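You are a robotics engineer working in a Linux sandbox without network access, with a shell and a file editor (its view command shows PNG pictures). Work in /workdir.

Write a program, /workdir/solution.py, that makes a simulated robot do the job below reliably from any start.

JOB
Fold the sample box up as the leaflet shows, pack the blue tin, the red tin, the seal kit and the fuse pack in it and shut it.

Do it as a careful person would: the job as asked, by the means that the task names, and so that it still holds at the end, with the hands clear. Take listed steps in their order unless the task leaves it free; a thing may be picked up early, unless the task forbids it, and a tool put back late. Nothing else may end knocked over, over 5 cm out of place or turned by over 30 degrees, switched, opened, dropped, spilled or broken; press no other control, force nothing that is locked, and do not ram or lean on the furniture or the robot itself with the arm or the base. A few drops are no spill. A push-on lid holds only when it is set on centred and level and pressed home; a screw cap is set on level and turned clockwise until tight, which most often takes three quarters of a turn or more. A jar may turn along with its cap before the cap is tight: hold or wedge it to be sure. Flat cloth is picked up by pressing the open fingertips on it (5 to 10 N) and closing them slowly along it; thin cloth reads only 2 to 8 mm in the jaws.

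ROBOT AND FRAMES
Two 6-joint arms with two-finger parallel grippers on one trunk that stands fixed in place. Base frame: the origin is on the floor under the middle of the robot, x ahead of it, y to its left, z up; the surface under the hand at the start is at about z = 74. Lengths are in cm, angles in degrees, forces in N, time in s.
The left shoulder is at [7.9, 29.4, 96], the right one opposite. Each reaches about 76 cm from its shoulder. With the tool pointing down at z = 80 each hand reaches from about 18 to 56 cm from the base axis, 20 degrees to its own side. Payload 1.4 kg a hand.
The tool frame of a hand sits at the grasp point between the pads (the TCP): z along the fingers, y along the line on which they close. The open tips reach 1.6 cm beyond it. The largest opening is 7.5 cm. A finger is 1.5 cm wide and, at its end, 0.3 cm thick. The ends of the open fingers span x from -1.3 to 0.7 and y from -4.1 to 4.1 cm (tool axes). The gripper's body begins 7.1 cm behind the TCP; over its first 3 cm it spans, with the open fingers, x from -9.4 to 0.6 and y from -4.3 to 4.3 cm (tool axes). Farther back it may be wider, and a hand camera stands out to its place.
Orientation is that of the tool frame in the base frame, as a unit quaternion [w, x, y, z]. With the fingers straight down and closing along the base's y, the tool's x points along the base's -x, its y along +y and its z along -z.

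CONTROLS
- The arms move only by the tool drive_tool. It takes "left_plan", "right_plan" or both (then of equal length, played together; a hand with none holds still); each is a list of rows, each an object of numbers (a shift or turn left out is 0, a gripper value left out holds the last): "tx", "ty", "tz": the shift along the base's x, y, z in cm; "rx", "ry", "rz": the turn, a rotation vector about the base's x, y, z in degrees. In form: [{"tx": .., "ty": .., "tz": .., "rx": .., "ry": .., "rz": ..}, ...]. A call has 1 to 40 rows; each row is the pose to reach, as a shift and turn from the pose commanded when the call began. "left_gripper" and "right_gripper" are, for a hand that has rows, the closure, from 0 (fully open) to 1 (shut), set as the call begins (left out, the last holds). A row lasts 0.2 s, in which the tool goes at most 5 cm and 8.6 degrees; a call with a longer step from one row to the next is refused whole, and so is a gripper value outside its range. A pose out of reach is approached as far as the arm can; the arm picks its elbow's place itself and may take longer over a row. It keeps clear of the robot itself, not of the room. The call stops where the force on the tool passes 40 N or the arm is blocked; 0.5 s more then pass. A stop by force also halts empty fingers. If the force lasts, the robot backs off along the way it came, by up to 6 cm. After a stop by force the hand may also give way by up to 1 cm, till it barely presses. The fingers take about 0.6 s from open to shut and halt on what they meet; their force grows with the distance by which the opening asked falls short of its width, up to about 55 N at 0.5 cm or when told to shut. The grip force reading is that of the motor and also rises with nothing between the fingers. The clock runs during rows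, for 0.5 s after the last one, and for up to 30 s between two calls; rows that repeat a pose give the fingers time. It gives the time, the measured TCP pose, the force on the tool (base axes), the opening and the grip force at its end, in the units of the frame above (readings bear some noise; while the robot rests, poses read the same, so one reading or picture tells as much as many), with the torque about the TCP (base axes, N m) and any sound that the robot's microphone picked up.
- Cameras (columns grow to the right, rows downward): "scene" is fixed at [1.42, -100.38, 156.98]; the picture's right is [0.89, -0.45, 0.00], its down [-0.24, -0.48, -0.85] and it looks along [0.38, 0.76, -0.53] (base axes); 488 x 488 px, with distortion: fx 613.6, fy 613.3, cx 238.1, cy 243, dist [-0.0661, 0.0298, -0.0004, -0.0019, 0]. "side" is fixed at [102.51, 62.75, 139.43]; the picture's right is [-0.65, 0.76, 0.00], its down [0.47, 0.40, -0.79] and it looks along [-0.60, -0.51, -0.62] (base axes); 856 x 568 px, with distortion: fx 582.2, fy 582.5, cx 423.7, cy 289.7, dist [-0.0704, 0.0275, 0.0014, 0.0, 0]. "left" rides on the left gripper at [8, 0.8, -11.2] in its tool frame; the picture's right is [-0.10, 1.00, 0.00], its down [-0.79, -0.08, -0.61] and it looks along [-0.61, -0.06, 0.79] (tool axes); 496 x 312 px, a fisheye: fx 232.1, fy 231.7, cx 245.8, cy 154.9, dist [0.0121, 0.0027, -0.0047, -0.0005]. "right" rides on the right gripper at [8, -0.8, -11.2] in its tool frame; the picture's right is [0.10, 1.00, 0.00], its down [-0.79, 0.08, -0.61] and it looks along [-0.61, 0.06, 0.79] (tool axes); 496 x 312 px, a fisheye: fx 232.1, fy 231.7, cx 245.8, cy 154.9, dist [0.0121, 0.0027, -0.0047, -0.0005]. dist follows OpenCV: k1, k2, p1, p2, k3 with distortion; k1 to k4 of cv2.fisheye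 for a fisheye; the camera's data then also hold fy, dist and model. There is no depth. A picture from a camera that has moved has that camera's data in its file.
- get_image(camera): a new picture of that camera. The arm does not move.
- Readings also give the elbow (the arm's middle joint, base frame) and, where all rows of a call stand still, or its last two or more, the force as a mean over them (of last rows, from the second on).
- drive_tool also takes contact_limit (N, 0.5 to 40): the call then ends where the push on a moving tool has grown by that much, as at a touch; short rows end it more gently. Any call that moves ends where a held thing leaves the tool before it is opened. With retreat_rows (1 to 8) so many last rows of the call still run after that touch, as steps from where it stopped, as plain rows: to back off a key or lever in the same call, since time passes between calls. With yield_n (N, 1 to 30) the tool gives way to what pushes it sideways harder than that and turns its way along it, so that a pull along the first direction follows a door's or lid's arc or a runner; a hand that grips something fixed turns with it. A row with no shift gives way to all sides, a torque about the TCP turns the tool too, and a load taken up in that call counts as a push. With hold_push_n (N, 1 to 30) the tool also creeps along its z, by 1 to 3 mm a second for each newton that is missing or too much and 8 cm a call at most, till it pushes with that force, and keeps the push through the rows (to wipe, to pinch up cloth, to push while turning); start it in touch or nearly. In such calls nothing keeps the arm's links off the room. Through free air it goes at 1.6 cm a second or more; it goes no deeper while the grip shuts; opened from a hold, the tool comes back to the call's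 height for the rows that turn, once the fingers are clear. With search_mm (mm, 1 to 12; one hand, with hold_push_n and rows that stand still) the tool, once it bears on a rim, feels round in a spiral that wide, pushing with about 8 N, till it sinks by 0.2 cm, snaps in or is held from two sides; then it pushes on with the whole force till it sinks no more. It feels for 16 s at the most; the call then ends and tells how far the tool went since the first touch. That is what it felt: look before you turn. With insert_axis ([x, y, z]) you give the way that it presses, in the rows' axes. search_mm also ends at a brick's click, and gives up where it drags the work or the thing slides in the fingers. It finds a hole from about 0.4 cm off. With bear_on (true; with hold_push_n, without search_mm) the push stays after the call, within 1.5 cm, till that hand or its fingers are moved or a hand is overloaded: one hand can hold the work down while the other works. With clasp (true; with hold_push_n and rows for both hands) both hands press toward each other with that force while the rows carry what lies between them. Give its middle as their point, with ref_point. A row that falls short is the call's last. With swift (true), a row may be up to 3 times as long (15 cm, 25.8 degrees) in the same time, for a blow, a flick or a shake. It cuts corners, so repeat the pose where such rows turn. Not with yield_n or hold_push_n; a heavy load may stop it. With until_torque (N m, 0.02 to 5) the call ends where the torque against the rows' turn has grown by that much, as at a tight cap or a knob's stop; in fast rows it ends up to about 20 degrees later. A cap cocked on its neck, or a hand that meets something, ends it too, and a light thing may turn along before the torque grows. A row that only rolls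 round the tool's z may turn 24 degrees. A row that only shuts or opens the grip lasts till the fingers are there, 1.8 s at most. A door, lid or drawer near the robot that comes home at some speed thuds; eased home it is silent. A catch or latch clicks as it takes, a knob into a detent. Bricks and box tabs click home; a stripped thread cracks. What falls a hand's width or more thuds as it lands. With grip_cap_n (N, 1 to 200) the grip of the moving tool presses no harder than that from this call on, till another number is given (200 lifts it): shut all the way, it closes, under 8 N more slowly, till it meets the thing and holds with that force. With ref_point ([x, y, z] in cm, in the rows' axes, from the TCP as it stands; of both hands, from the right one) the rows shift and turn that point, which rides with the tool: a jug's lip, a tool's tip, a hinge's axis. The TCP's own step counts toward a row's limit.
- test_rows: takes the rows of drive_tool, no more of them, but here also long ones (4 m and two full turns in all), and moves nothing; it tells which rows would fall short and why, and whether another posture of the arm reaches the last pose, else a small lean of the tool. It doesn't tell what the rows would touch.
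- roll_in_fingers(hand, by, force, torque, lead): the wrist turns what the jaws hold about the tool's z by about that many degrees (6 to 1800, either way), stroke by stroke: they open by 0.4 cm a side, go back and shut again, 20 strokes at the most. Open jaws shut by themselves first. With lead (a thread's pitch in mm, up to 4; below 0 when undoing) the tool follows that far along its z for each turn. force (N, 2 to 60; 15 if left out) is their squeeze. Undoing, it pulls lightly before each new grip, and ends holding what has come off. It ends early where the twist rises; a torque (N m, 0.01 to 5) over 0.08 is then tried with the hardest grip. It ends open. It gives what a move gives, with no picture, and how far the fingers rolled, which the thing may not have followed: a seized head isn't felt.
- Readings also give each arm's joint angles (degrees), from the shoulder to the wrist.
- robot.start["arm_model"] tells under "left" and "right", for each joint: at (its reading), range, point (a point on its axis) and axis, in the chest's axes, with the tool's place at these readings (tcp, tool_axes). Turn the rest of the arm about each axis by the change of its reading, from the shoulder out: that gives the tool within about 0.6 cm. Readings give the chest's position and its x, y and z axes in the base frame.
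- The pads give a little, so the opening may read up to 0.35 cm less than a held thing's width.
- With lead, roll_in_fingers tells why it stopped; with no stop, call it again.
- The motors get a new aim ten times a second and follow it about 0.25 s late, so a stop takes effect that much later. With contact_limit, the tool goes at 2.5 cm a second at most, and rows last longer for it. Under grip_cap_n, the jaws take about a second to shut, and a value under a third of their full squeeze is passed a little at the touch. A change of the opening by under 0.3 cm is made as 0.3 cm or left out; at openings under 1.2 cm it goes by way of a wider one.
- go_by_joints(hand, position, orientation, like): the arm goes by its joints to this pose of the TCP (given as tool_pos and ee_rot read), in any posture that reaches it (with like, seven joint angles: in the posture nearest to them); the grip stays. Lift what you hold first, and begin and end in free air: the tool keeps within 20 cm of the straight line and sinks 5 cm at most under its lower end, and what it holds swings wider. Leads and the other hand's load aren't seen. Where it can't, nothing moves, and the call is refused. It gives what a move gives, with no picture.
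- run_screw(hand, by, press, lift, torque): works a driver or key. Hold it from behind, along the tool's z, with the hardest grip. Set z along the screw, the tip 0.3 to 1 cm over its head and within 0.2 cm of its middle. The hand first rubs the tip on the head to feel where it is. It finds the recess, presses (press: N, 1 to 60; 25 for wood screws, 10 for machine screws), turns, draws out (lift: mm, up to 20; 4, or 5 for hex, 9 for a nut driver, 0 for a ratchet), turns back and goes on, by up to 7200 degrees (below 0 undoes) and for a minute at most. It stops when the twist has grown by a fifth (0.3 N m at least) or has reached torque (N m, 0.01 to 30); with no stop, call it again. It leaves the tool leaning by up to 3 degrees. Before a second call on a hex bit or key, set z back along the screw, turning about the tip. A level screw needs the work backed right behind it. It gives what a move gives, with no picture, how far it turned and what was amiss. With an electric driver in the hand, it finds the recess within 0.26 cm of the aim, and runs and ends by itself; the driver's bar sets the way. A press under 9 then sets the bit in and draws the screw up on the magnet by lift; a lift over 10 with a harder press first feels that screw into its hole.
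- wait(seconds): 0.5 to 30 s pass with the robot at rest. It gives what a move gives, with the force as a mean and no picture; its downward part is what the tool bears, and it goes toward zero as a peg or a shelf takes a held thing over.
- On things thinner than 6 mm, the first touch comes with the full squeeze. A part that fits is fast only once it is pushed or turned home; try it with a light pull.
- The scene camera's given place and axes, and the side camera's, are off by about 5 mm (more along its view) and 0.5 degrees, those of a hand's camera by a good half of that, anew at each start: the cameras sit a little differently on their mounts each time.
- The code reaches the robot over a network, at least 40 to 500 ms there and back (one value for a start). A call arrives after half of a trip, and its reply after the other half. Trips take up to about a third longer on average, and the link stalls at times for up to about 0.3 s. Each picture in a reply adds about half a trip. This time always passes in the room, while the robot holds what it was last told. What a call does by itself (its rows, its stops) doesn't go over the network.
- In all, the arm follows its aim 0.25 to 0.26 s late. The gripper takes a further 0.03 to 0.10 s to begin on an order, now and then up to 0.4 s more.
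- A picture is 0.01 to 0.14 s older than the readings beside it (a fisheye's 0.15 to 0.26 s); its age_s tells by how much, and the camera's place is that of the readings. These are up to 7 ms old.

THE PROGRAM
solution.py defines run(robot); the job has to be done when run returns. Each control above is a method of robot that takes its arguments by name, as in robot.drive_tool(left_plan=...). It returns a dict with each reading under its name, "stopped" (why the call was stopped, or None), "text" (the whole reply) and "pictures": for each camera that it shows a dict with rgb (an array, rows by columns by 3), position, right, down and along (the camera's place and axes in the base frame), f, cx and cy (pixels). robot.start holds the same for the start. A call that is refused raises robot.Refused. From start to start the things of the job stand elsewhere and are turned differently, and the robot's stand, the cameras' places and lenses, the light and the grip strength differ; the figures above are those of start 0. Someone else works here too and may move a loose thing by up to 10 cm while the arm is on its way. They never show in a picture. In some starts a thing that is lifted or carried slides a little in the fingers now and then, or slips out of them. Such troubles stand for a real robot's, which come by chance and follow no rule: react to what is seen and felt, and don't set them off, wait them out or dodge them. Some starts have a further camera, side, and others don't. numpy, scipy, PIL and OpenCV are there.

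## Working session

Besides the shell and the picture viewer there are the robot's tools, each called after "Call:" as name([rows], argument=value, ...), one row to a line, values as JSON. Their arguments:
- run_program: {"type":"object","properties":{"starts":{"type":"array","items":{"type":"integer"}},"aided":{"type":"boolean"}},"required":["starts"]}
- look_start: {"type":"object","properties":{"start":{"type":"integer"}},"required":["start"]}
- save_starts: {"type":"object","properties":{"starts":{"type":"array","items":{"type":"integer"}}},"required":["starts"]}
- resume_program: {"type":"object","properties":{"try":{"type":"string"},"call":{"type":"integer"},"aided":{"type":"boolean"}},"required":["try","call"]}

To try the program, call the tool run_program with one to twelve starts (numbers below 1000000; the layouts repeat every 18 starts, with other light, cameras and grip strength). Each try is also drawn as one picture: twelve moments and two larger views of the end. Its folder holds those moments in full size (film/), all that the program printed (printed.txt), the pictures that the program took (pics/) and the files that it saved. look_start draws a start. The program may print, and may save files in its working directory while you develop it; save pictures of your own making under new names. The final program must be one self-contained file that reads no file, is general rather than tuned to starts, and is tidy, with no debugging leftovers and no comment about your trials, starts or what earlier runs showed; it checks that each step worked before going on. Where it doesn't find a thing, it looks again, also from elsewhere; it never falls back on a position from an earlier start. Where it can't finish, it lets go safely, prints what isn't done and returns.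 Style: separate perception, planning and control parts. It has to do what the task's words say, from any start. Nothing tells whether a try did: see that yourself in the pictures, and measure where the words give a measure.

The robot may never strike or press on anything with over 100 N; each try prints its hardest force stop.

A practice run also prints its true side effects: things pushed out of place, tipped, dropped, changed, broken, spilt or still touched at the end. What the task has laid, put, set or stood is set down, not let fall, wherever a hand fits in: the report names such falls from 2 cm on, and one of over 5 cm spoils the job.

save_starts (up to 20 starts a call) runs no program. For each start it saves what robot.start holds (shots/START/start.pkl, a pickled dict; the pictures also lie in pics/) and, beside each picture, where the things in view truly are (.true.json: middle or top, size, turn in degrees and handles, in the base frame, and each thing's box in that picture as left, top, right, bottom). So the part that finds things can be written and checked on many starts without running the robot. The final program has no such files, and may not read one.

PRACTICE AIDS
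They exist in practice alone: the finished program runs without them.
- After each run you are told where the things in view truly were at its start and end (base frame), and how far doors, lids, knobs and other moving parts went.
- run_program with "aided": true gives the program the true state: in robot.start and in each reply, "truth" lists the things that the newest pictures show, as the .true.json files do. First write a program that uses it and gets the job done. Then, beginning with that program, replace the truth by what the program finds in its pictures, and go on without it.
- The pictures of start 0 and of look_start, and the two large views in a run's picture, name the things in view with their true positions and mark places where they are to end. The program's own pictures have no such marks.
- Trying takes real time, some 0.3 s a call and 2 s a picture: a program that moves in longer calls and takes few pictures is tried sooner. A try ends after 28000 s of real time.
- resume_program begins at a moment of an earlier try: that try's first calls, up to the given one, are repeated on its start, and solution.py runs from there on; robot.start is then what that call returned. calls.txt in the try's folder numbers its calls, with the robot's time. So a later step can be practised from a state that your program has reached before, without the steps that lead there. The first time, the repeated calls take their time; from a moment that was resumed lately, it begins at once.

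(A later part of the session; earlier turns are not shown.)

```bash
cd /workdir; cat src/5_steps.py
```

```text
# =============================================================================
# The job
# =============================================================================
# --- getting to know the place -----------------------------------------------

# Poses for looking at the blank: shift from its base in x and to the arm's side, height, yaw, roll and pitch.
LOOKOUTS = ((-1, 6, 90, -10, 0, 0), (0, 4, 88, -80, -15, 0), (2, 5, 86, 10, -20, 0), (4, 2, 90, -30, 0, -15),
            (0, -2, 87, 15, 12, 5))


def locate_blank(place):
    for arm in place.arms:
        place.park(arm)
    views = [place.view(name, (0.6, 0.5)) for name in place.fixed] + [place.view(arm, (1, 3)) for arm in place.arms]
    fit = find_blank(views)
    if fit.support < 0.4:
        raise Trouble('the flat box is not found')
    place.box = fit.box


def sight_blank(place, arm):
    """An arm's views of the flat blank from several poses."""
    box, sightings = place.box, []
    for x, y, z, yaw, roll, pitch in LOOKOUTS:
        axes = turn(vec(roll * arm.side, pitch, 0)) @ turn(Z * yaw * arm.side) @ DOWN
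        wanted = Way(vec(min(box['x'], 42) + x, box['y'] + 6 * box.mirror + y * arm.side, z), axes)
        ways = [wanted.toward(Way(vec(38, 18 * arm.side, 87), axes), share) for share in np.linspace(0, 1, 12)]
        place.travel(arm, next((way for way in ways if arm.reaches(way, margin=6)), ways[-1]), OPEN)
        view = View(place.rig.picture(arm.hand), (1, 3))
        fit = fit_camera(box, view)
        if fit.support > 0.6:
            sightings.append(Sighting(arm.read(), view.position, fit, fit_mount(view, *arm.read()[:2])))
    place.park(arm)
    if len(sightings) < 3:
        raise Trouble(f'the {arm.hand} hand does not see the flat box well')
    return sightings


def calibrate(place):
    """Find the blank, and learn from it how far the arms and the cameras are off."""
    locate_blank(place)
    sightings = [sight_blank(place, arm) for arm in place.arms]
    errors, place.box, misfit = fit_arms([arm.chain for arm in place.arms], sightings, place.box)
    if misfit > 2.5:
        raise Trouble('the views of the flat box do not agree')
    for arm, (offsets, mount) in zip(place.arms, errors):
        arm.chain.offsets, arm.mount = offsets, mount
        arm.way = arm.chain.actual(arm.command)
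    views = [View(place.rig.picture(name), (0.6, 0.5)) for name in place.fixed]
    place.fixed = dict(zip(place.fixed, refine_box(place.box, views, {}).moves))


def sweep_views(place):
    """Views of the whole table."""
    views = []
    for arm in place.arms:
        place.travel(arm, Way(vec(42, 36 * arm.side, 93), tool_axes(lean(22, X), -X)), OPEN)
        views.append(place.view(arm))
        place.park(arm)
        views.append(place.view(arm))
    return views + [place.view(name) for name in place.fixed]


def take_stock(place):
    views = sweep_views(place)
    found = {name: find_thing(name, views, place.box) for name in THINGS}
    place.things = {name: thing for name, thing in found.items() if thing}
    place.top, place.edge = find_table(views, place.box, place.things.values())
    place.furniture = np.vstack([place.furniture[:1], find_furniture(place.top)])


# --- moving the things -------------------------------------------------------

def look_into_tray(place, name):
    """Find a thing in the tray from above, or give None."""
    arm = place.back
    place.park(place.front)
    place.approach(arm, lambda box: aim(box, vec(0, 1, 12), -Z, V), OPEN)
    thing = find_packed(name, place.view(arm), place.box)
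    place.park(arm)
    return thing


def find_again(place, name):
    """Look for a thing in the tray, if that is made, and all over the table."""
    place.things.pop(name, None)
    thing = place.box['front'] > 80 and look_into_tray(place, name) or find_thing(name, sweep_views(place), place.box)
    if thing is None:
        raise Trouble(f'the {name} is not found')
    place.things[name] = thing


def look_closely(place, arm, name):
    """Find a thing from a hand that hovers over where it was; tells whether it is still there."""
    before, view = place.things[name], place.view(arm)
    thing = find_packed(name, view, place.box) if before.in_tray else find_thing(name, [view], place.box, near=before)
    if thing is None:
        find_again(place, name)
        return False
    place.things[name] = thing = thing.but(yaw=before['yaw'] + wrap(2 * (thing['yaw'] - before['yaw'])) / 2)
    return norm(thing.foot - before.foot) < 2 and (thing.kind.round or abs(thing['yaw'] - before['yaw']) < 15)


def choose_grip(place, name, upright=False):
    thing, best = place.things[name], None
    rooms = {arm: place.room(arm, without=name) for arm in place.arms}
    for cost, grip in grips(thing, sorted(place.arms, key=lambda arm: -arm.side * thing['y'])[:1]):
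        if (upright and cost) or (best and cost > best[0]):
            break
        spare = usable(grip.arm, holding_way(thing.foot, grip.heading, grip.slant), rooms[grip.arm], grip.gap)
        if spare > 0.5 and (best is None or cost + 3 * max(0, 4 - spare) < best[0]):
            best = cost + 3 * max(0, 4 - spare), grip


def pick(place, name, upright=False):
    """Take a thing up. Gives the grip, or None if no grip of the kind asked for reaches it."""
    for _ in range(5):
        if name not in place.things:
            find_again(place, name)
        grip, before = choose_grip(place, name, upright), place.things[name]
        if grip is None:
            return None
        arm = grip.arm
        place.travel(arm, holding_way(before.foot, grip.heading, grip.slant).backed(6), OPEN, 14)
        if not look_closely(place, arm, name):
            continue
        thing = place.things[name]
        grip = grip._replace(heading=grip.heading + (0 if thing.kind.round else thing['yaw'] - before['yaw']))
        way = holding_way(thing.foot, grip.heading, grip.slant)
        arm.move(way.backed(3), way, gap=grip.gap, step=1.5)
        arm.grip(0, rows=6, cap=14)
        if abs(arm.gap - grip.width) < 0.7:
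            arm.holding = grip
            arm.move(way.shifted(Z * 2), way.backed(4).shifted(Z * 2), step=2)
            return grip
        arm.grip(grip.gap)
        arm.move(way.backed(6))
    raise Trouble(f'the {name} cannot be taken')


def set_down(place, arm, foot, heading):
    grip = arm.holding
    way, thing = holding_way(foot, heading, grip.slant), place.things[grip.name]
    arm.move(way.shifted(Z * 1.5), step=2)
    arm.move(way.shifted(-Z * 0.4), step=0.6)
    arm.grip(min(OPEN, arm.gap + 1.2), rows=3)
    arm.holding = None
    place.things[grip.name] = thing.but(x=foot[0], y=foot[1], z=foot[2], yaw=thing['yaw'] + heading - grip.heading)
    arm.move(way.backed(3), way.backed(7), step=2)


def set_aside(place, arm, taken):
    """Set what an arm holds down on a spot that is easy to reach and lies outside the cells that are taken."""
    grip, shoulder, room = arm.holding, arm.chain.joints[0], place.room(arm)
    thing = place.things[grip.name]
    others = [other for other in place.things.values() if other is not thing]
    for foot in free_spots(thing, others, place.top & (taken == 0), shoulder):
        heading = grip.heading + atan(*(foot - shoulder)[1::-1]) - atan(*(thing.foot - shoulder)[1::-1])
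        way = holding_way(foot, heading, grip.slant)
        if usable(arm, way, room, OPEN) > 1.5:
            place.travel(arm, way.shifted(Z * 4))
            return set_down(place, arm, foot, heading)
    raise Trouble(f'there is no room for the {grip.name}')


def put_aside(place, name, taken):
    grip = pick(place, name)
    if grip is None:
        raise Trouble(f'the {name} is out of reach')
    set_aside(place, grip.arm, taken)


def make_room(place):
    """Move the things aside that lie where the box is folded."""
    swept = swept_cells(place.box)
    for name, thing in list(place.things.items()):
        if sample(distance_to(swept), on_grid(thing.corners())).min() < 2:
            put_aside(place, name, swept)
    for arm in place.arms:
        place.park(arm)


def lay_in_tray(place, arm):
    thing = place.things[arm.holding.name]
    others = [place.things[name] for name in place.packed]

    def slot(box):
        for foot, heading in slots(box, thing, others, arm):
            if arm.reaches(holding_way(foot, heading), holding_way(foot, heading).shifted(Z * 7)):
                return foot, heading
        raise Trouble(f'no place in the box is free for the {arm.holding.name}')

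    place.approach(arm, lambda box: holding_way(*slot(box)).shifted(Z * 7))
    arm.move(holding_way(*slot(place.box)).shifted(Z * 7))
    set_down(place, arm, *slot(place.box))


def pack(place, name):
    for _ in range(3):
        grip = pick(place, name, upright=True)
        if grip is None and place.things[name].in_tray:
            break
        if grip is None:
            put_aside(place, name, cells_under(place.box.outlines()))
            continue
        lay_in_tray(place, grip.arm)
        look_closely(place, grip.arm, name)
        place.park(grip.arm)
        if place.things[name].in_tray and lies_well(place.things[name], place.box):
            break
    if not place.things[name].in_tray:
        raise Trouble(f'the {name} does not lie in the box')
    place.packed.append(name)


# --- folding -----------------------------------------------------------------

def slide_blank(place, station):
    """Slide the box to a place, under two hands that press on its base and on its lid."""
    arms = {place.front: (-6, 20), place.back: (22, -20)}
    goal = place.box.placed(*station)

    def way(box, arm, z, press=0, pull=NONE):
        v, slant = arms[arm]
        tip, push = goal.local(box.world(vec(along[arm], v, z))), pull @ goal.frame()[0] - Z * press
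        return aim(goal, tip, lean(slant, V), -U, push=push)

    def both(ways_for, step):
        place.rig.play({arm: arm.rows(ways_for(arm), step) for arm in arms})

    def pulling(arm, path):
        pulls = [6 * unit(way(b, arm, 0).position - way(a, arm, 0).position) for a, b in zip(path, path[1:])]
        return [way(box, arm, CARD, 12, pull) for box, pull in zip(path, pulls[:1] + pulls)]

    for _ in range(5):
        if place.box.distance(goal) < 1.4:
            return
        farthest = -1.5 if place.box['far front ear'] > 30 else 1 if place.box['far side'] > 20 else 7
        along = {arm: np.clip(38 - (place.box.world(V * v)[0] + goal.world(V * v)[0]) / 2, -7, farthest)
                 for arm, (v, _) in arms.items()}
        place.travel(place.back, way(place.box, place.back, 7), 0, 15)
        place.approach(place.front, lambda box: way(box, place.front, 7), 0, 15, helpers=[place.back])
        if norm(place.back.way.tip - way(place.box, place.back, 7).tip) > 3:
            continue
        path = slide_path(place.box, goal)
        both(lambda arm: [way(path[0], arm, 1.5), way(path[0], arm, CARD, 12)], 2)
        ways = {arm: pulling(arm, path) for arm in arms}
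        ends = {arm: arm.pose().tip + ways[arm][-1].tip - ways[arm][0].tip for arm in arms}
        count = int(place.box.distance(goal) / 3) + 2
        place.rig.play({arm: arm.rows([a.toward(b, (i + 1) / count) for a, b in zip([arm.way] + ways[arm], ways[arm])
                                       for i in range(count)]) for arm in arms})
        for _ in range(3):
            lags = {arm: (ends[arm] - arm.pose().tip) * (1, 1, 0) for arm in arms}
            if max(map(norm, lags.values())) > 0.3:
                both(lambda arm: [arm.way.shifted(lags[arm] / max(1, norm(lags[arm]) / 1.5))], 0.5)
        both(lambda arm: [way(goal, arm, CARD, 6), way(goal, arm, 3), way(goal, arm, 7)], 2)
        place.box = goal
        place.look(place.front, place.back)
    if place.box.distance(goal) > 2.5:
        raise Trouble('the box does not slide to its place')


def bite(place, edge, angle, peak=0):
    """Raise a panel further, and if it stands high enough fold it over as far as peak, so that its crease takes a set.

    Tells whether the fingers got as far as that.
    """
    arm, plan = place.front, Bite(place.box, edge, angle)
    rock = next((rock for rock in range(26 if angle < 8 else 40, 14, -2)
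                 if arm.reaches(plan.rocked(rock, 6 - 2 * plan.steep), plan.rocked(rock, 3))), 16)
    out, over = float(angle > 12), False
    arm.move(plan.way(height=6, out=out), plan.way(height=1.2, out=out), gap=OPEN, step=2.5)
    arm.move(plan.way(height=0.7, out=out), plan.way(height=0.5), plan.way(),
             plan.way(press=plan.PRESS, moment=-0.5 if angle < 8 else -0.2), step=1.5)
    try:
        if not plan.steep:
            arm.grip(plan.span - 1, cap=10)
        for r in np.linspace(0, rock, 5)[1:]:
            gap = max(plan.gap(r, 90 + r), arm.gap - (1.1 if plan.steep else 0.45))
            arm.move(plan.rocked(r, gap + 0.15), gap=gap, cap=13 if plan.steep else 10, spin=5.5)
        over = plan.steep and arm.gap < plan.gap(rock, 90 + rock) + 0.9
        while over and arm.gap > plan.gap(rock, peak) + 0.15:
            before, gap = arm.gap, max(plan.gap(rock, peak), arm.gap - 0.7)
            arm.move(*2 * [plan.rocked(rock, gap)], gap=min(gap, before - 0.3), cap=22)
            if before - arm.gap < 0.15:
                break
    except Trouble:
        arm.move(plan.rocked(rock, arm.gap))
    place.rig.wait(4)
    arm.move(plan.way(10, press=3), gap=OPEN)
    arm.move(plan.way(height=2), plan.way(height=8))
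    return over


def brace_way(box, v, toward, z=CARD, press=0, slant=25):
    """Shut fingers that hold the box down, with the hand leaning out of the other's way."""
    return aim(box, vec(0, v, z), lean(slant, toward), -toward, push=-Z * press)


def brace(place, arm, v, toward, press, slant=25):
    if arm.bracing:
        return
    before = place.box
    place.approach(arm, lambda box: brace_way(box, v, toward, 8, 0, slant), 0, 15)
    if place.box.distance(before) < 1.3:
        place.box = before
    arm.move(brace_way(place.box, v, toward, 1.2, 0, slant), brace_way(place.box, v, toward, CARD, press, slant), step=2)
    arm.bracing = True


def unbrace(arm):
    arm.bracing = False
    arm.move(arm.pose(), arm.pose().shifted(Z * 8))


def raise_side(place, side):
    name, ears = side + ' side', [f'{side} {end} ear' for end in ENDS]
    station, creases, folds = FOR_FAR_SIDE, doubts(8, name), 0
    if side == 'near':
        x = max(FOR_NEAR_SIDE[0], place.edge + 16.3) if place.edge < 26.4 else place.edge + 13
        station = (x, *FOR_NEAR_SIDE[1:])
    for count in range(12):
        if place.box.distance(place.box.placed(*station)) > (3 if count else 1.4):
            slide_blank(place, station)
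        watch = brace_way(place.box.placed(*station), 22, -V, 13)
        if norm(place.back.way.tip - watch.tip) > 1:
            place.travel(place.back, watch, 0, 15)
        place.approach(place.front, lambda box: Bite(box, EDGES[name], box[name]).way(height=8), OPEN,
< truncated lines 330-403 >
... 22, -V, 13), 0, 15)
    for count in range(5):
        place.approach(arm, lambda box: Bite(box, EDGES['inner'], 0).way(height=8), OPEN, creases=doubts(8, *flap))
        if lifted() > 1.05:
            break
        bite(place, EDGES['inner'], 0)
        place.expect({'inner': place.box['inner'] + 5, 'top': place.box['top'] + 3})
    place.travel(arm, under(-22, 5), 7.4, 30)
    brace(place, place.back, 4.5, -V, 20, 33)
    arm.move(under(-21, 0.2, (0, -2)), under(-18.3, 0.2, (1, -2)), step=1.5)
    arm.move(arc(15, 8.7), arc(30, 8.3), step=1)
    arm.move(arc(50, 6.5), arc(70, 4.6), arc(88, 4.4), step=1.5)
    place.rig.wait(4)
    arm.move(arc(60, 4.4), under(-17, 3), under(-19, 8), under(-19, 8))
    place.expect({'front': 50})
    place.look(arm, creases=doubts(14, *flap))
    if place.box['front'] < 30:
        raise Trouble('the front wall does not stay up')


def roll_front(place):
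    """Sweep the top and the inner wall over the ears and squeeze the inner wall against the front wall.

    The crease that breaks first takes most of the bend, so a first sweep close to the wall breaks that of the top.
    """
    arm = place.front

    def lead(v, z, push=(0, 0), slant=25, gap=OPEN):
        return astride(place.box, v, z, slant, gap / 2, push)

    def sweep(radius, forces):
        for a, force in forces.items():
            arm.move(lead(radius * sin(a) - 0.45 * cos(a) - HALF_DEPTH, WALL + 0.15 + radius * cos(a),
                          vec(cos(a), -sin(a)) * force), step=0.5)

    if place.box['front'] < 30:
        raise_front(place)
    brace(place, place.back, 4.5, -V, 20, 33)
    if place.box['top'] + place.box['inner'] < 65:
        place.travel(arm, lead(-18, 8), OPEN)
        arm.move(lead(-13, 6), lead(-10, 6.7, (3, 0)), step=1.5)
        sweep(1.6, {0: 4, 15: 7, 30: 10, 45: 14, 60: 15, 70: 15})
        arm.move(lead(-9, 6.9), lead(-9.6, 7.9), step=0.7)
        sweep(3.1, {25: 0, 50: 2, 75: 5, 95: 8})
    else:
        place.travel(arm, lead(-12, 8, slant=50, gap=5.6), 5.6)
        arm.move(lead(-5.9, 7.5, (4, 0), 50, 5.6), lead(-5, 5.5, (3, -4), 30, 5.6), step=1)
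    for v, z, push, slant, gap in ((-5.5, 3.8, (0, -10), 14, 5.6), (-5.5, 2.6, (0, -9), 6, 4.8), (-5.7, 1.1, (0, -7), 0, 4.3)):
        arm.move(lead(v, z, push, slant, gap), gap=gap, step=0.6, spin=4)
    arm.move(lead(-8.4, 1.1, (0, -3), 0, 1), gap=0, cap=30, step=0.5, spin=3)
    arm.grip(0)
    arm.grip(0, cap=60)
    place.expect({'front': 90, 'top': 75, 'inner': 105, **{side + ' side': 88 for side in SIDES}})
    if not 0.5 < arm.gap < 1.4:
        raise Trouble('the inner wall does not lie against the front wall')


def click_home(place):
    """Pinch the doubled wall and bear down and outward, so that the inner wall creeps down till its tabs click home."""
    arm = place.front

    def pinch(z, down=0, out=0):
        return aim(place.box, vec(-1.5, FRONT_RIDGE, z), -Z, -U, push=vec(0, -out, -down), twist=-U * 0.02 * out)

    if arm.gap > 2:
        place.approach(arm, lambda box: front_way(box, z=10), 3)
        brace(place, place.back, 4.5, -V, 20, 33)
        arm.move(pinch(6), pinch(1.9), step=2)
    for cap, down, out in ((20, 27, 15), (26, 30, 15), (16, 28, 17), (34, 31, 15)):
        if place.rig.clicks >= 2:
            break
        arm.move(arm.pose(), gap=1.8)
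        arm.move(pinch(1.9))
        arm.grip(0, rows=6, cap=cap)
        arm.move(pinch(1.3, down, out), step=0.7)
        for _ in range(8):
            if place.rig.clicks < 2:
                place.rig.wait(2.5)
        arm.move(pinch(1.4, 3))
    arm.move(arm.pose(), gap=2.2)
    arm.move(pinch(8))
    unbrace(place.back)
    if place.rig.clicks < 2:
        raise Trouble('the tabs do not click home')
    place.expect({'top': 80, 'inner': 100})


def front_way(box, push=0, z=2.0):
    """The hand that holds the tray by its front wall."""
    return astride(box, FRONT_RIDGE, z, push=(0, -push))


def take_tray(place):
    arm = place.front
    if arm.gap < 1.4 and norm(arm.way.tip - front_way(place.box).tip) < 2:
        return
    place.approach(arm, lambda box: front_way(box, z=10), 3)
    arm.move(front_way(place.box, z=6), front_way(place.box), step=2)
    arm.grip(0, rows=3, cap=50)
    if not 0.5 < arm.gap < 1.4:
        raise Trouble('the front wall is not between the fingers')


def shift_tray(place, station):
    take_tray(place)
    goal = place.box.placed(*station)
    place.front.move(front_way(place.box, z=2.2), front_way(goal, z=2.2), front_way(goal), step=1.5, spin=3)
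    place.box = goal


def lid_lookout(box):
    return aim(box, vec(-3, 33, 20), lean(25, -V), V)


def raise_lid(place):
    """Tip the tray to get a finger under the lid, and swing the lid and the back wall up."""
    arm, holder = place.back, place.front

    def under(v, z, push=(0, 0)):
        return astride(place.box, v, z, -45, 3.7, push, u=0)

    def arc(angle, radius):
        return under(HALF_DEPTH + radius * cos(angle), 0.15 + radius * sin(angle), slope(angle)[1][1:])

    place.park(arm)
    shift_tray(place, FOR_LID)
    place.travel(arm, under(41, 8), 7.4)
    place.look(holder, arm)
    holder.move(front_way(place.box.but(tilt=14)), spin=3)
    arm.move(under(41, 4), under(38, 2), under(33, 3), step=2)
    holder.move(front_way(place.box, 12), spin=3)
    arm.move(arc(25, 24), arc(45, 23.5), arc(70, 23), arc(88, 23), arc(101, 23), step=2)
    place.rig.wait(4)
    arm.move(arc(80, 23), arc(60, 23), arc(35, 24), arc(35, 29), arc(45, 31), step=3)
    place.expect({'back': 36})
    place.look(arm, holder, creases=doubts(12, 'back', 'lid'))
    if place.box['back'] < 22:
        raise Trouble('the back wall does not stay up')


def crease_over(place, name, way_for, peak):
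    """Pinch a panel of the lid and fold it over; way_for(angle, back, moment) gives the hand's way."""
    arm, angle = place.back, place.box[name]
    arm.move(way_for(angle, 3), way_for(angle), step=2)
    arm.grip(0, rows=4, cap=50)
    if not 0.08 < arm.gap < 0.7:
        raise Trouble(f'the {name} is not between the fingers')
    arm.move(*[way_for(a, 0, 0.2) for a in (*np.linspace(angle, peak, 7)[1:], peak)])
    place.rig.wait(3)
    rest = 0.645 * (peak - 13)
    arm.move(way_for((peak + rest) / 2, 0, 0.1), way_for(rest))
    arm.grip(2.5)
    arm.move(way_for(rest, 4))
    place.expect({name: rest - 2})


def bend_wing(place, side):
    name, out, tilt = side + ' wing', U * SIDES[side], {'far': 15, 'near': 29}[side]
    arm, holder = place.back, place.front

    def way(angle, back=0, moment=0):
        box = place.box
        along, inner = slope(box['back'] + box['lid'])
        across = out * cos(angle) + inner * sin(angle)
        tip = on_lid(box['back'], box['back'] + box['lid'], 13.2 + back, -CARD / 2) + out * WING_CREASE + across * 2.7
        clear = np.clip(0.26 * (angle - 90), 0, 18)
        return aim(box, tip, -along * cos(clear) - across * sin(clear), -across, twist=np.cross(out, inner) * moment)

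    shift_tray(place, FOR_WINGS)
    place.travel(arm, aim(place.box, vec(2 * SIDES[side], 39, 20), lean(35, -V), V), 6)
    holder.move(front_way(place.box.but(tilt=tilt), 4), spin=4)
    place.expect({'tilt': 0.92 * tilt, 'back': place.box['back'] + 0.07 * tilt})
    place.travel(arm, way(place.box[name], 6), 6)
    place.look(arm, holder, creases=doubts(6, 'back', name))
    crease_over(place, name, way, 160)
    place.travel(arm, aim(place.box.but(tilt=0), vec(2 * SIDES[side], 39, 20), lean(35, -V), V))
    holder.move(front_way(place.box.but(tilt=0)), spin=4)
    place.expect({'tilt': 0})
    place.look(arm, holder, creases=doubts(12, 'back', name))
    if place.box[name] < 65:
        raise Trouble(f'the {name} does not stay bent')


def bend_flap(place):
    arm, holder = place.back, place.front

    def way(angle, back=0, moment=0):
        box = place.box
        rise = box['back'] + (20 - box['back']) * np.clip((angle - 15) / 85, 0, 1) * (moment > 0)
        across = slope(rise + box['lid'] + angle)[0]
        tip = on_lid(rise, rise + box['lid'], LID, -CARD / 2) + U + across * (1.4 + back)
        return aim(box, tip, -across, -U, twist=U * moment)

    shift_tray(place, FOR_PACKING)
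    holder.move(front_way(place.box, 12))
    place.travel(arm, way(place.box['flap'], 7), 6)
    place.look(arm, holder, creases=doubts(6, 'back', 'flap'))
    crease_over(place, 'flap', way, 100)
    arm.move(way(place.box['flap'], 8))
    place.look(arm, holder, creases=doubts(12, 'back', 'flap'))
    if place.box['flap'] < 40:
        raise Trouble('the flap does not stay bent')
    holder.move(front_way(place.box))
    holder.grip(2.5)
    holder.move(front_way(place.box, z=9))
    for arm in place.arms:
        place.park(arm)


def crease_lid(place):
    """Swing the lid nearly shut once, so that its crease takes a set."""
    arm, holder = place.back, place.front

    def stop(box, v, z):
        return astride(box, v, z, 45, u=0)

    def pushing(back, lid, along=15.3, off=0, push=1.2):
        return astride(place.box, *on_lid(back, lid, along, off)[1:], -45, 3.7, slope(lid)[1][1:] * push, u=0)

    place.approach(holder, lambda box: stop(box, -13, 7), 0, 45, creases=doubts(6, 'back', 'lid'))
    holder.move(stop(place.box, -9.6, 2.5))
    back, lid = place.box['back'], place.box['back'] + place.box['lid']
    place.travel(arm, pushing(back, lid, 24, 0, 0), 7.4)
    arm.move(pushing(back, lid, 21, 3, 0), pushing(back, lid, 15.3, 2.5, 0), step=2)
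    arm.move(pushing(45, 48), pushing(60, 68), pushing(78, 90), step=2)
    arm.move(*[pushing(84, lid) for lid in (110, 130, 145, 158)], step=1.2)
    place.rig.wait(3)
    arm.move(pushing(80, 140), pushing(70, 115), pushing(55, 90), pushing(42, 70, 15.3, 2), step=2)
    arm.move(arm.way.shifted(place.box.frame()[0] @ vec(0, 10, 3)))
    place.expect({'back': 37, 'lid': 32})
    place.look(holder, arm, creases=doubts(12, 'back', 'lid'))
    if place.box['lid'] < 15:
        raise Trouble('the lid takes no crease')


def shut_lid(place):
    """One hand brings the lid down while the other's shut fingers steer the flap in behind the front wall."""
    arm, guide = place.back, place.front

    def astride_lid(back, lid, push=3.5, slant=40, off=0):
        return astride(place.box, *on_lid(back, lid, 6, off)[1:], -slant, -3.7, slope(lid)[1][1:] * push, u=0)

    def horn(v, z, push=(0, 0), slant=-8):
        return astride(place.box, v, z, slant, 0, push, u=0)

    back, lid = place.box['back'], place.box['back'] + place.box['lid']
    place.travel(guide, astride(place.box, -13, 7, 45, u=0), 0, 45)
    guide.move(astride(place.box, -9.6, 2.5, 45, u=0))
    place.travel(arm, astride_lid(back, lid, 0, 55, 6), 7.4)
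    arm.move(astride_lid(back, lid, 0, 55, 2))
    arm.move(astride_lid(back, lid, 0, 55), astride_lid(60, 110, slant=48), astride_lid(75, 135), astride_lid(90, 153), step=1.5)
    guide.move(horn(-13.5, 6.3))
    for v, push, slant in ((-10.5, (2, 0), -8), (-9.4, (4, -1), -8), (-7.3, (8, -1), -2)):
        guide.move(horn(v, 6.3, push, slant), step=0.7)
    for lid, push in ((162, 8), (168, 13), (174, 19)):
        arm.move(astride_lid(90, lid, push), step=0.5)
    guide.move(horn(-10, 7.5))
    arm.move(astride_lid(90, 180, 20), step=0.7)
    guide.move(horn(-6.5, 9, slant=30), horn(-6.5, 5.2, (0, -10), 30), step=1.5)
    place.rig.wait(8)
    arm.move(astride_lid(85, 180, 0, off=4).shifted(place.box.frame()[0] @ V * 2))
    guide.move(horn(-7.5, 9, slant=30), horn(-12, 12, slant=30), step=1)
    arm.move(arm.way.shifted(place.box.frame()[0] @ vec(0, 8, 5)))
    place.expect({'back': 88, 'lid': 93, 'flap': 86, 'far wing': 88, 'near wing': 88})
    place.look(guide, arm, creases=doubts(12, 'back', 'lid'))
    for arm in place.arms:
        place.park(arm)
    if place.box['back'] + place.box['lid'] < 175:
        raise Trouble('the lid does not stay shut')


# --- the whole job -----------------------------------------------------------

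def release(place, arm):
    """Free a hand gently and draw it back."""
    if arm.holding and arm.gap < 2:
        place.things.pop(arm.holding.name)
        arm.holding = None
    if arm.holding:
        set_aside(place, arm, cells_under(place.box.outlines()))
    if arm is place.front and place.box and place.box['tilt']:
        place.expect({'tilt': 0})
        arm.move(front_way(place.box), spin=4)
    pose, arm.bracing = arm.pose(), False
    if place.room(arm).clearance(arm.balls()) < 2:
        arm.move(pose, gap=min(OPEN, arm.gap + 2) if arm.gap > 0.08 else None)
        backs = [way for way in (pose.backed(7), pose.shifted(Z * 7), pose.backed(4)) if arm.reaches(way)]
        arm.move(*backs[:1] or [pose], step=2)


def let_go(place):
    """Get both hands out of the way, as far as that can be done."""
    for action in (release, Workplace.park):
        for arm in (place.back, place.front):
            try:
                action(place, arm)
            except Trouble as trouble:
                print(f'the {arm.hand} hand is not clear yet: {trouble}')


Step = namedtuple('Step', 'name action arguments creases', defaults=((), ()))
FRONT, LID_CREASES = ['front', 'top', 'inner'], ['back', 'lid']
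STEPS = [Step('find the box', calibrate),
         Step('find the things', take_stock),
         Step('make room', make_room),
         *[Step(f'raise the {side} side', raise_side, [side], [f'{side} side', f'{side} front ear', f'{side} back ear'])
           for side in ('near', 'far')],
         *[Step(f'fold the {end} ears in', fold_ears, [end], [f'{side} {end} ear' for side in SIDES]) for end in ENDS],
         Step('raise the front wall', raise_front, [], FRONT),
         Step('roll the front wall over', roll_front, [], FRONT),
         Step('lock the tabs', click_home),
         Step('raise the lid', raise_lid, [], LID_CREASES),
         *[Step(f'bend the {side} wing', bend_wing, [side], ['back', f'{side} wing']) for side in SIDES],
         Step('bend the flap', bend_flap, [], ['back', 'flap']),
         *[Step(f'pack the {name}', pack, [name]) for name in THINGS],
         Step('crease the lid', crease_lid, [], LID_CREASES),
         Step('shut the lid', shut_lid, [], LID_CREASES)]


def attempt(place, step, tries=4):
    """Do a step; after a trouble let go, look what state the box is in and try again. Tells whether it is done."""
    for count in range(tries):
        try:
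            if count and place.top is not None:
                place.look(*place.arms, creases=doubts(30, *step.creases))
            step.action(place, *step.arguments)
            return True
        except (Trouble, place.rig.robot.Refused) as trouble:
            print(f'{step.name}: {trouble}')
            let_go(place)
    return False


def run(robot):
    place = Workplace(robot)
    for index, step in enumerate(STEPS):
        if not attempt(place, step):
            print('Not done:', ', '.join(step.name for step in STEPS[index:]))
            return
    print('The box is folded, packed and shut.')
```

```bash
cd /workdir; sed -n 326,406p src/5_steps.py; cat src/4_control.py
```

```text
        watch = brace_way(place.box.placed(*station), 22, -V, 13)
        if norm(place.back.way.tip - watch.tip) > 1:
            place.travel(place.back, watch, 0, 15)
        place.approach(place.front, lambda box: Bite(box, EDGES[name], box[name]).way(height=8), OPEN,
                       helpers=[place.back], creases=creases)
        angle = place.box[name]
        folds += angle > 66
        if angle > (86, 86, 85, 83, 81, 79)[min(folds, 5)]:
            return
        if bite(place, EDGES[name], angle, 146 + 5 * max(1, folds)):
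            place.expect({name: max(angle, 70)})
            creases = {name: 35, **doubts(18, *ears)}
        else:
            place.expect({name: angle + 13})
            creases = doubts(22, name)
    raise Trouble(f'the {name} does not stay up')


def fold_ear(place, arm, side, end):
    name, inward, out = f'{side} {end} ear', -U * SIDES[side], V * ENDS[end]

    def way(box, angle, height=0, off=0, moment=0, least=-90):
        along, facing = (out * cos(a) + inward * sin(a) for a in (angle, max(angle, least)))
        tip = out * EAR_CREASE - inward * (HALF_WIDTH + off) + along * (5.2 if side == 'far' else 3.7) + Z * (3 + height)
        return aim(box, tip, -Z, facing * SIDES[side], twist=np.cross(out, inward) * moment)

    def first(box):
        """The least angle at which the wrist can line the fingers up with the ear."""
        return next((a for a in box[name] + np.arange(0, 60, 3) if arm.reaches(way(box, a), way(box, a, 5), margin=4)), 40)

    def over(box, height):
        return way(box, box[name], height, 3 * cos(box[side + ' side']), least=first(box))

    place.approach(arm, lambda box: over(box, 5), 5, creases=doubts(10, name))
    box, angle = place.box, first(place.box)
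    arm.move(over(box, 3), over(box, 0), step=1.5)
    arm.settle()
    arm.move(over(box, 0).toward(way(box, angle), 0.5), way(box, angle), gap=1.5, cap=30)
    arm.grip(0)
    if not 0.08 < arm.gap < 0.7:
        raise Trouble(f'the {name} is not between the fingers')
    arm.move(*[way(box, a, moment=0.08) for a in (20, 45, 75, 105, 135, 161, 161) if a > angle])
    arm.move(way(box, 125), way(box, 88))
    arm.grip(2.5)
    arm.move(way(box, 88, 5))
    place.expect({name: 80})
    place.look(arm, place.other(arm), creases=doubts(25, name))
    if place.box[name] < 70:
        raise Trouble(f'the {name} does not stay in')


def fold_ears(place, end):
    arm, holder = (place.front, place.back)[::-ENDS[end]]
    if place.box.distance(place.box.placed(*FOR_FRONT)) > 2.5:
        slide_blank(place, FOR_FRONT)
    place.travel(arm, brace_way(place.box, 20 * ENDS[end], -V * ENDS[end], 11))
    brace(place, holder, -16.5 * ENDS[end], V * ENDS[end], 15)
    for side in SIDES:
        if place.box[f'{side} {end} ear'] < 70:
            fold_ear(place, arm, side, end)
    unbrace(holder)


def raise_front(place):
    """Lift the end of the front flap, get a finger under it and push the front wall up."""
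    arm, flap = place.front, ['front', 'top', 'inner']

    def lifted():
        return place.box.outlines()[list(PANELS).index('inner')][:, 2].max() - TABLE

    def under(v, z, push=(0, 0)):
        return astride(place.box, v, z, 45, -3.7, push)

    def arc(angle, radius):
        return under(-HALF_DEPTH - radius * cos(angle) - 0.25 * sin(angle), 0.15 + radius * sin(angle) - 0.25 * cos(angle),
                     vec(sin(angle), cos(angle) / 2) * 22 / radius)

    place.travel(place.back, brace_way(place.box, 22, -V, 13), 0, 15)
    for count in range(5):
        place.approach(arm, lambda box: Bite(box, EDGES['inner'], 0).way(height=8), OPEN, creases=doubts(8, *flap))
        if lifted() > 1.05:
# =============================================================================
# Control
# =============================================================================

Row = namedtuple('Row', 'command way')


class Arm:
    """One arm: it goes by ways, and makes their pushes by leading the soft joints."""

    def __init__(self, rig, hand):
        self.rig, self.hand, self.side = rig, hand, 1 if hand == 'left' else -1
        self.chain, self.mount = Chain(rig.reply, hand), np.zeros(6)
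        self.command = self.way = self.read()
        self.holding, self.bracing, self.trim = None, False, NONE

    @property
    def gap(self):
        return self.rig.reply[self.hand + '_finger_gap']

    def read(self):
        w, x, y, z = self.rig.reply[self.hand + '_ee_rot']
        return Way(vec(*self.rig.reply[self.hand + '_tool_pos']), Rotation.from_quat((x, y, z, w)).as_matrix())

    def pose(self):
        return self.chain.actual(self.read(), self.way)

    def balls(self):
        return self.chain.balls(self.chain.solve(self.pose())[0], self.gap)

    def anchor(self, command):
        """Command a pose outright. Rows count from the commanded pose, which a stop leaves in doubt."""
        x, y, z, w = Rotation.from_matrix(command.axes).as_quat().tolist()
        try:
            self.rig.note(self.rig.robot.go_by_joints(hand=self.hand, position=command.position.tolist(), orientation=[w, x, y, z],
                                                      like=self.rig.reply[self.hand + '_joint angles']))
        except self.rig.robot.Refused:
            pass
        self.command = command

    def resync(self):
        self.anchor(self.read())
        self.way = self.chain.actual(self.command)

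    def astray(self):
        read = self.read()
        return norm(read.position - self.command.position) > 1.1 or norm(turn_of(read.axes @ self.command.axes.T)) > 2

    def reaches(self, *ways, margin=2):
        return all(self.chain.margin(way) > margin for way in ways)

    def rows(self, ways, step=4.0, spin=7.5):
        def command(way):
            _, angles, shortfall = self.chain.drive(way)
            return (Way(*way[:2]) if shortfall else self.chain.way(angles)).shifted(self.trim)

        def count(a, b, step, spin):
            return max(1, int(np.ceil(max(norm(b.position - a.position) / step, norm(turn_of(b.axes @ a.axes.T)) / spin))))

        rows = [Row(self.command, self.way)]
        for goal in ways:
            first = rows[-1]
            for share in np.linspace(0, 1, count(first.command, command(goal), step, spin) + 1)[1:]:
                way, last = first.way.toward(goal, share), rows[-1].command
                target = command(way)
                parts = count(last, target, 4.7, 8.3)
                rows += [Row(last.toward(target, (part + 1) / parts), way) for part in range(parts)]
        return rows[1:]

    def plan(self, rows):
        steps, spin = [], NONE
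        for row in rows:
            short = turn_of(row.command.axes @ self.command.axes.T)
            spin = min(short, short - 360 * unit(short), key=lambda other: norm(other - spin))
            steps.append(np.r_[row.command.position - self.command.position, spin])
        return {self.hand + '_plan': [dict(zip(('tx', 'ty', 'tz', 'rx', 'ry', 'rz'), step.tolist())) for step in steps]}

    def move(self, *ways, gap=None, cap=None, step=4.0, spin=7.5):
        self.rig.play({self: self.rows(ways, step, spin)}, gap, cap)

    def grip(self, gap, rows=1, cap=None):
        self.rig.play({self: [Row(self.command, self.way)] * rows}, gap, cap)

    def settle(self):
        """Make up for sag and friction in free air. The correction is kept until the hand travels on."""
        for _ in range(3):
            lag = self.way.tip - self.pose().tip
            if norm(lag) < 0.25:
                break
            self.trim = np.clip(self.trim + lag, -1.2, 1.2)
            self.move(self.way)

    def allows(self, rows):
        """Whether the robot would go through these rows without falling short."""
        every = len(rows) // 40 + 1
        return 'short by' not in self.rig.robot.test_rows(**self.plan(rows[::-every][::-1]))['text']


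class Rig:
    """The robot, with its latest readings and what it has heard."""

    def __init__(self, robot):
        self.robot, self.reply, self.clicks = robot, robot.start, 0
        self.arms = [Arm(self, hand) for hand in ('right', 'left')]

    def listen(self, reply):
        self.clicks += sum(line.count('click') for line in reply['text'].splitlines() if line.startswith('heard'))
        return reply

    def note(self, reply):
        self.reply = self.listen(reply)

    def wait(self, seconds):
        self.note(self.robot.wait(seconds=seconds))

    def picture(self, camera):
        return self.listen(self.robot.get_image(camera=camera))['pictures'][camera]

    def play(self, plans, gap=None, cap=None):
        """Go through the rows of one or both arms. Card that slides in the fingers doesn't end the move."""
        while any(plans.values()):
            length = min(20, max(map(len, plans.values())))
            played = {arm: (rows + length * [rows[-1] if rows else Row(arm.command, arm.way)])[:length]
                      for arm, rows in plans.items()}
            call = {} if cap is None else {'grip_cap_n': cap}
            for arm, rows in played.items():
                call.update(arm.plan(rows))
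                if gap is not None:
                    call[arm.hand + '_gripper'] = float(np.clip(1 - gap / OPEN, 0, 1))
            self.note(self.robot.drive_tool(**call))
            stopped, text = self.reply['stopped'], self.reply['text']
            for arm, rows in played.items():
                if stopped or f'{arm.hand} hand out of reach' in text:
                    arm.resync()
                else:
                    arm.command, arm.way = rows[-1]
            if 'left the tool' in (stopped or '') and not any(arm.holding for arm in plans):
                done = int(re.search(r'stopped in row (\d+)', text)[1])
                plans = {arm: arm.rows([row.way for row in rows[done:] or played[arm][-1:]]) for arm, rows in plans.items()}
            elif stopped or 'out of reach' in text:
                raise Trouble(f'a move was cut short ({stopped or "out of reach"})')
            else:
                plans = {arm: rows[length:] for arm, rows in plans.items()}


class Workplace:
    """What is known of the box, the things and the table, with the looking and travelling that rest on it."""

    def __init__(self, robot):
        self.rig = Rig(robot)
        self.arms = self.rig.arms
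        self.fixed = {name: np.zeros(6) for name in ('scene', 'side') if name in robot.start['pictures']}
        self.box, self.things, self.packed = None, {}, []
        self.top, self.edge, self.furniture = None, None, np.full((1, 3), 999.0)

    @property
    def front(self):
        """The arm on the side of the front wall."""
        return self.arms[bool(self.box) and self.box.mirror < 0]

    @property
    def back(self):
        return self.other(self.front)

    def other(self, arm):
        return self.arms[arm is self.arms[0]]

    def expect(self, changes):
        self.box = self.box.but(changes)

    def view(self, camera, slack=(0.4, 0.4)):
        """A new view from an arm or from a fixed camera."""
        if camera in self.fixed:
            return View(self.rig.picture(camera), slack).moved(self.fixed[camera])
        view = View(self.rig.picture(camera.hand), slack)
        return view.moved(camera_move(camera.read(), camera.pose(), camera.mount, view.position))

    def look(self, *arms, creases=None):
        """Find the box anew, and the angles of the creases that are in doubt. The first arm's view decides where it is."""
        slack = 0.08 if any(arm.bracing for arm in self.arms) else 1.5
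        spread = {'x': slack, 'y': slack, 'yaw': 2 * slack, **(creases or {})}
        cameras, views = [*arms, *self.fixed], []
        for camera in cameras:
            views.append(self.view(camera, (0.4, 0.4) if views else (0.1, 0.25)))
            if creases and len(views) < min(3, len(cameras)):
                continue
            fit = fit_box(self.box, views, spread)
            if fit.support > 0.6 and max(fit.doubt['x'], fit.doubt['y']) < 0.4:
                break
        else:
            guesses = [self.box.but(x=self.box['x'] + x, y=self.box['y'] + y) for x in (-6, 0, 6) for y in (-6, 0, 6)]
            guess = max((search_box(guess, views, {'x': 8, 'y': 8, 'yaw': 15}) for guess in guesses),
                        key=lambda guess: overlap(guess, views))
            fit = max(fit, fit_box(guess, views, {**spread, 'x': 1.5, 'y': 1.5, 'yaw': 3}), key=lambda fit: fit.support)
            if fit.support < 0.35:
                raise Trouble('the box is not seen as it should be')
        self.box = fit.box
        return fit

    def room(self, arm, without=None):
        held = arm.holding and arm.holding.name
        points = [self.furniture] + ([self.box.surface()] if self.box else [])
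        points += [thing.corners() for name, thing in self.things.items() if name not in (without, held)]
        return Room(np.vstack(points), self.other(arm).balls())

    def travel(self, arm, goal, gap=None, cap=None):
        """Take a hand through free air to a pose."""
        load, arm.trim = self.things[arm.holding.name].radius if arm.holding else 0, NONE
        found = routes(arm.chain, arm.pose(), goal, self.room(arm), max(arm.gap, gap or 0), load)
        for route, _ in zip(found, range(8)):
            rows = arm.rows(route + [goal])
            if len(rows) < 5 or arm.allows(rows):
                self.rig.play({arm: rows}, gap, cap)
                if arm.astray():
                    arm.anchor(arm.command)
                return
        raise Trouble(f'the {arm.hand} hand finds no free way')

    def approach(self, arm, way_for, gap=None, cap=None, helpers=(), **look):
        """Travel to a pose that goes with the box and look from there; follow the box if it has been moved."""
        for _ in range(4):
            before = self.box
            self.travel(arm, way_for(before), gap, cap)
            self.look(arm, *helpers, **look)
            if self.box.distance(before) < 2.5:
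                return
        raise Trouble('the box does not keep its place')

    def park(self, arm):
        rest = Way(vec(31, 38 * arm.side, 95), DOWN)
        if norm(arm.way.position - rest.position) > 1 or arm.gap < 7:
            self.travel(arm, rest, OPEN)
```

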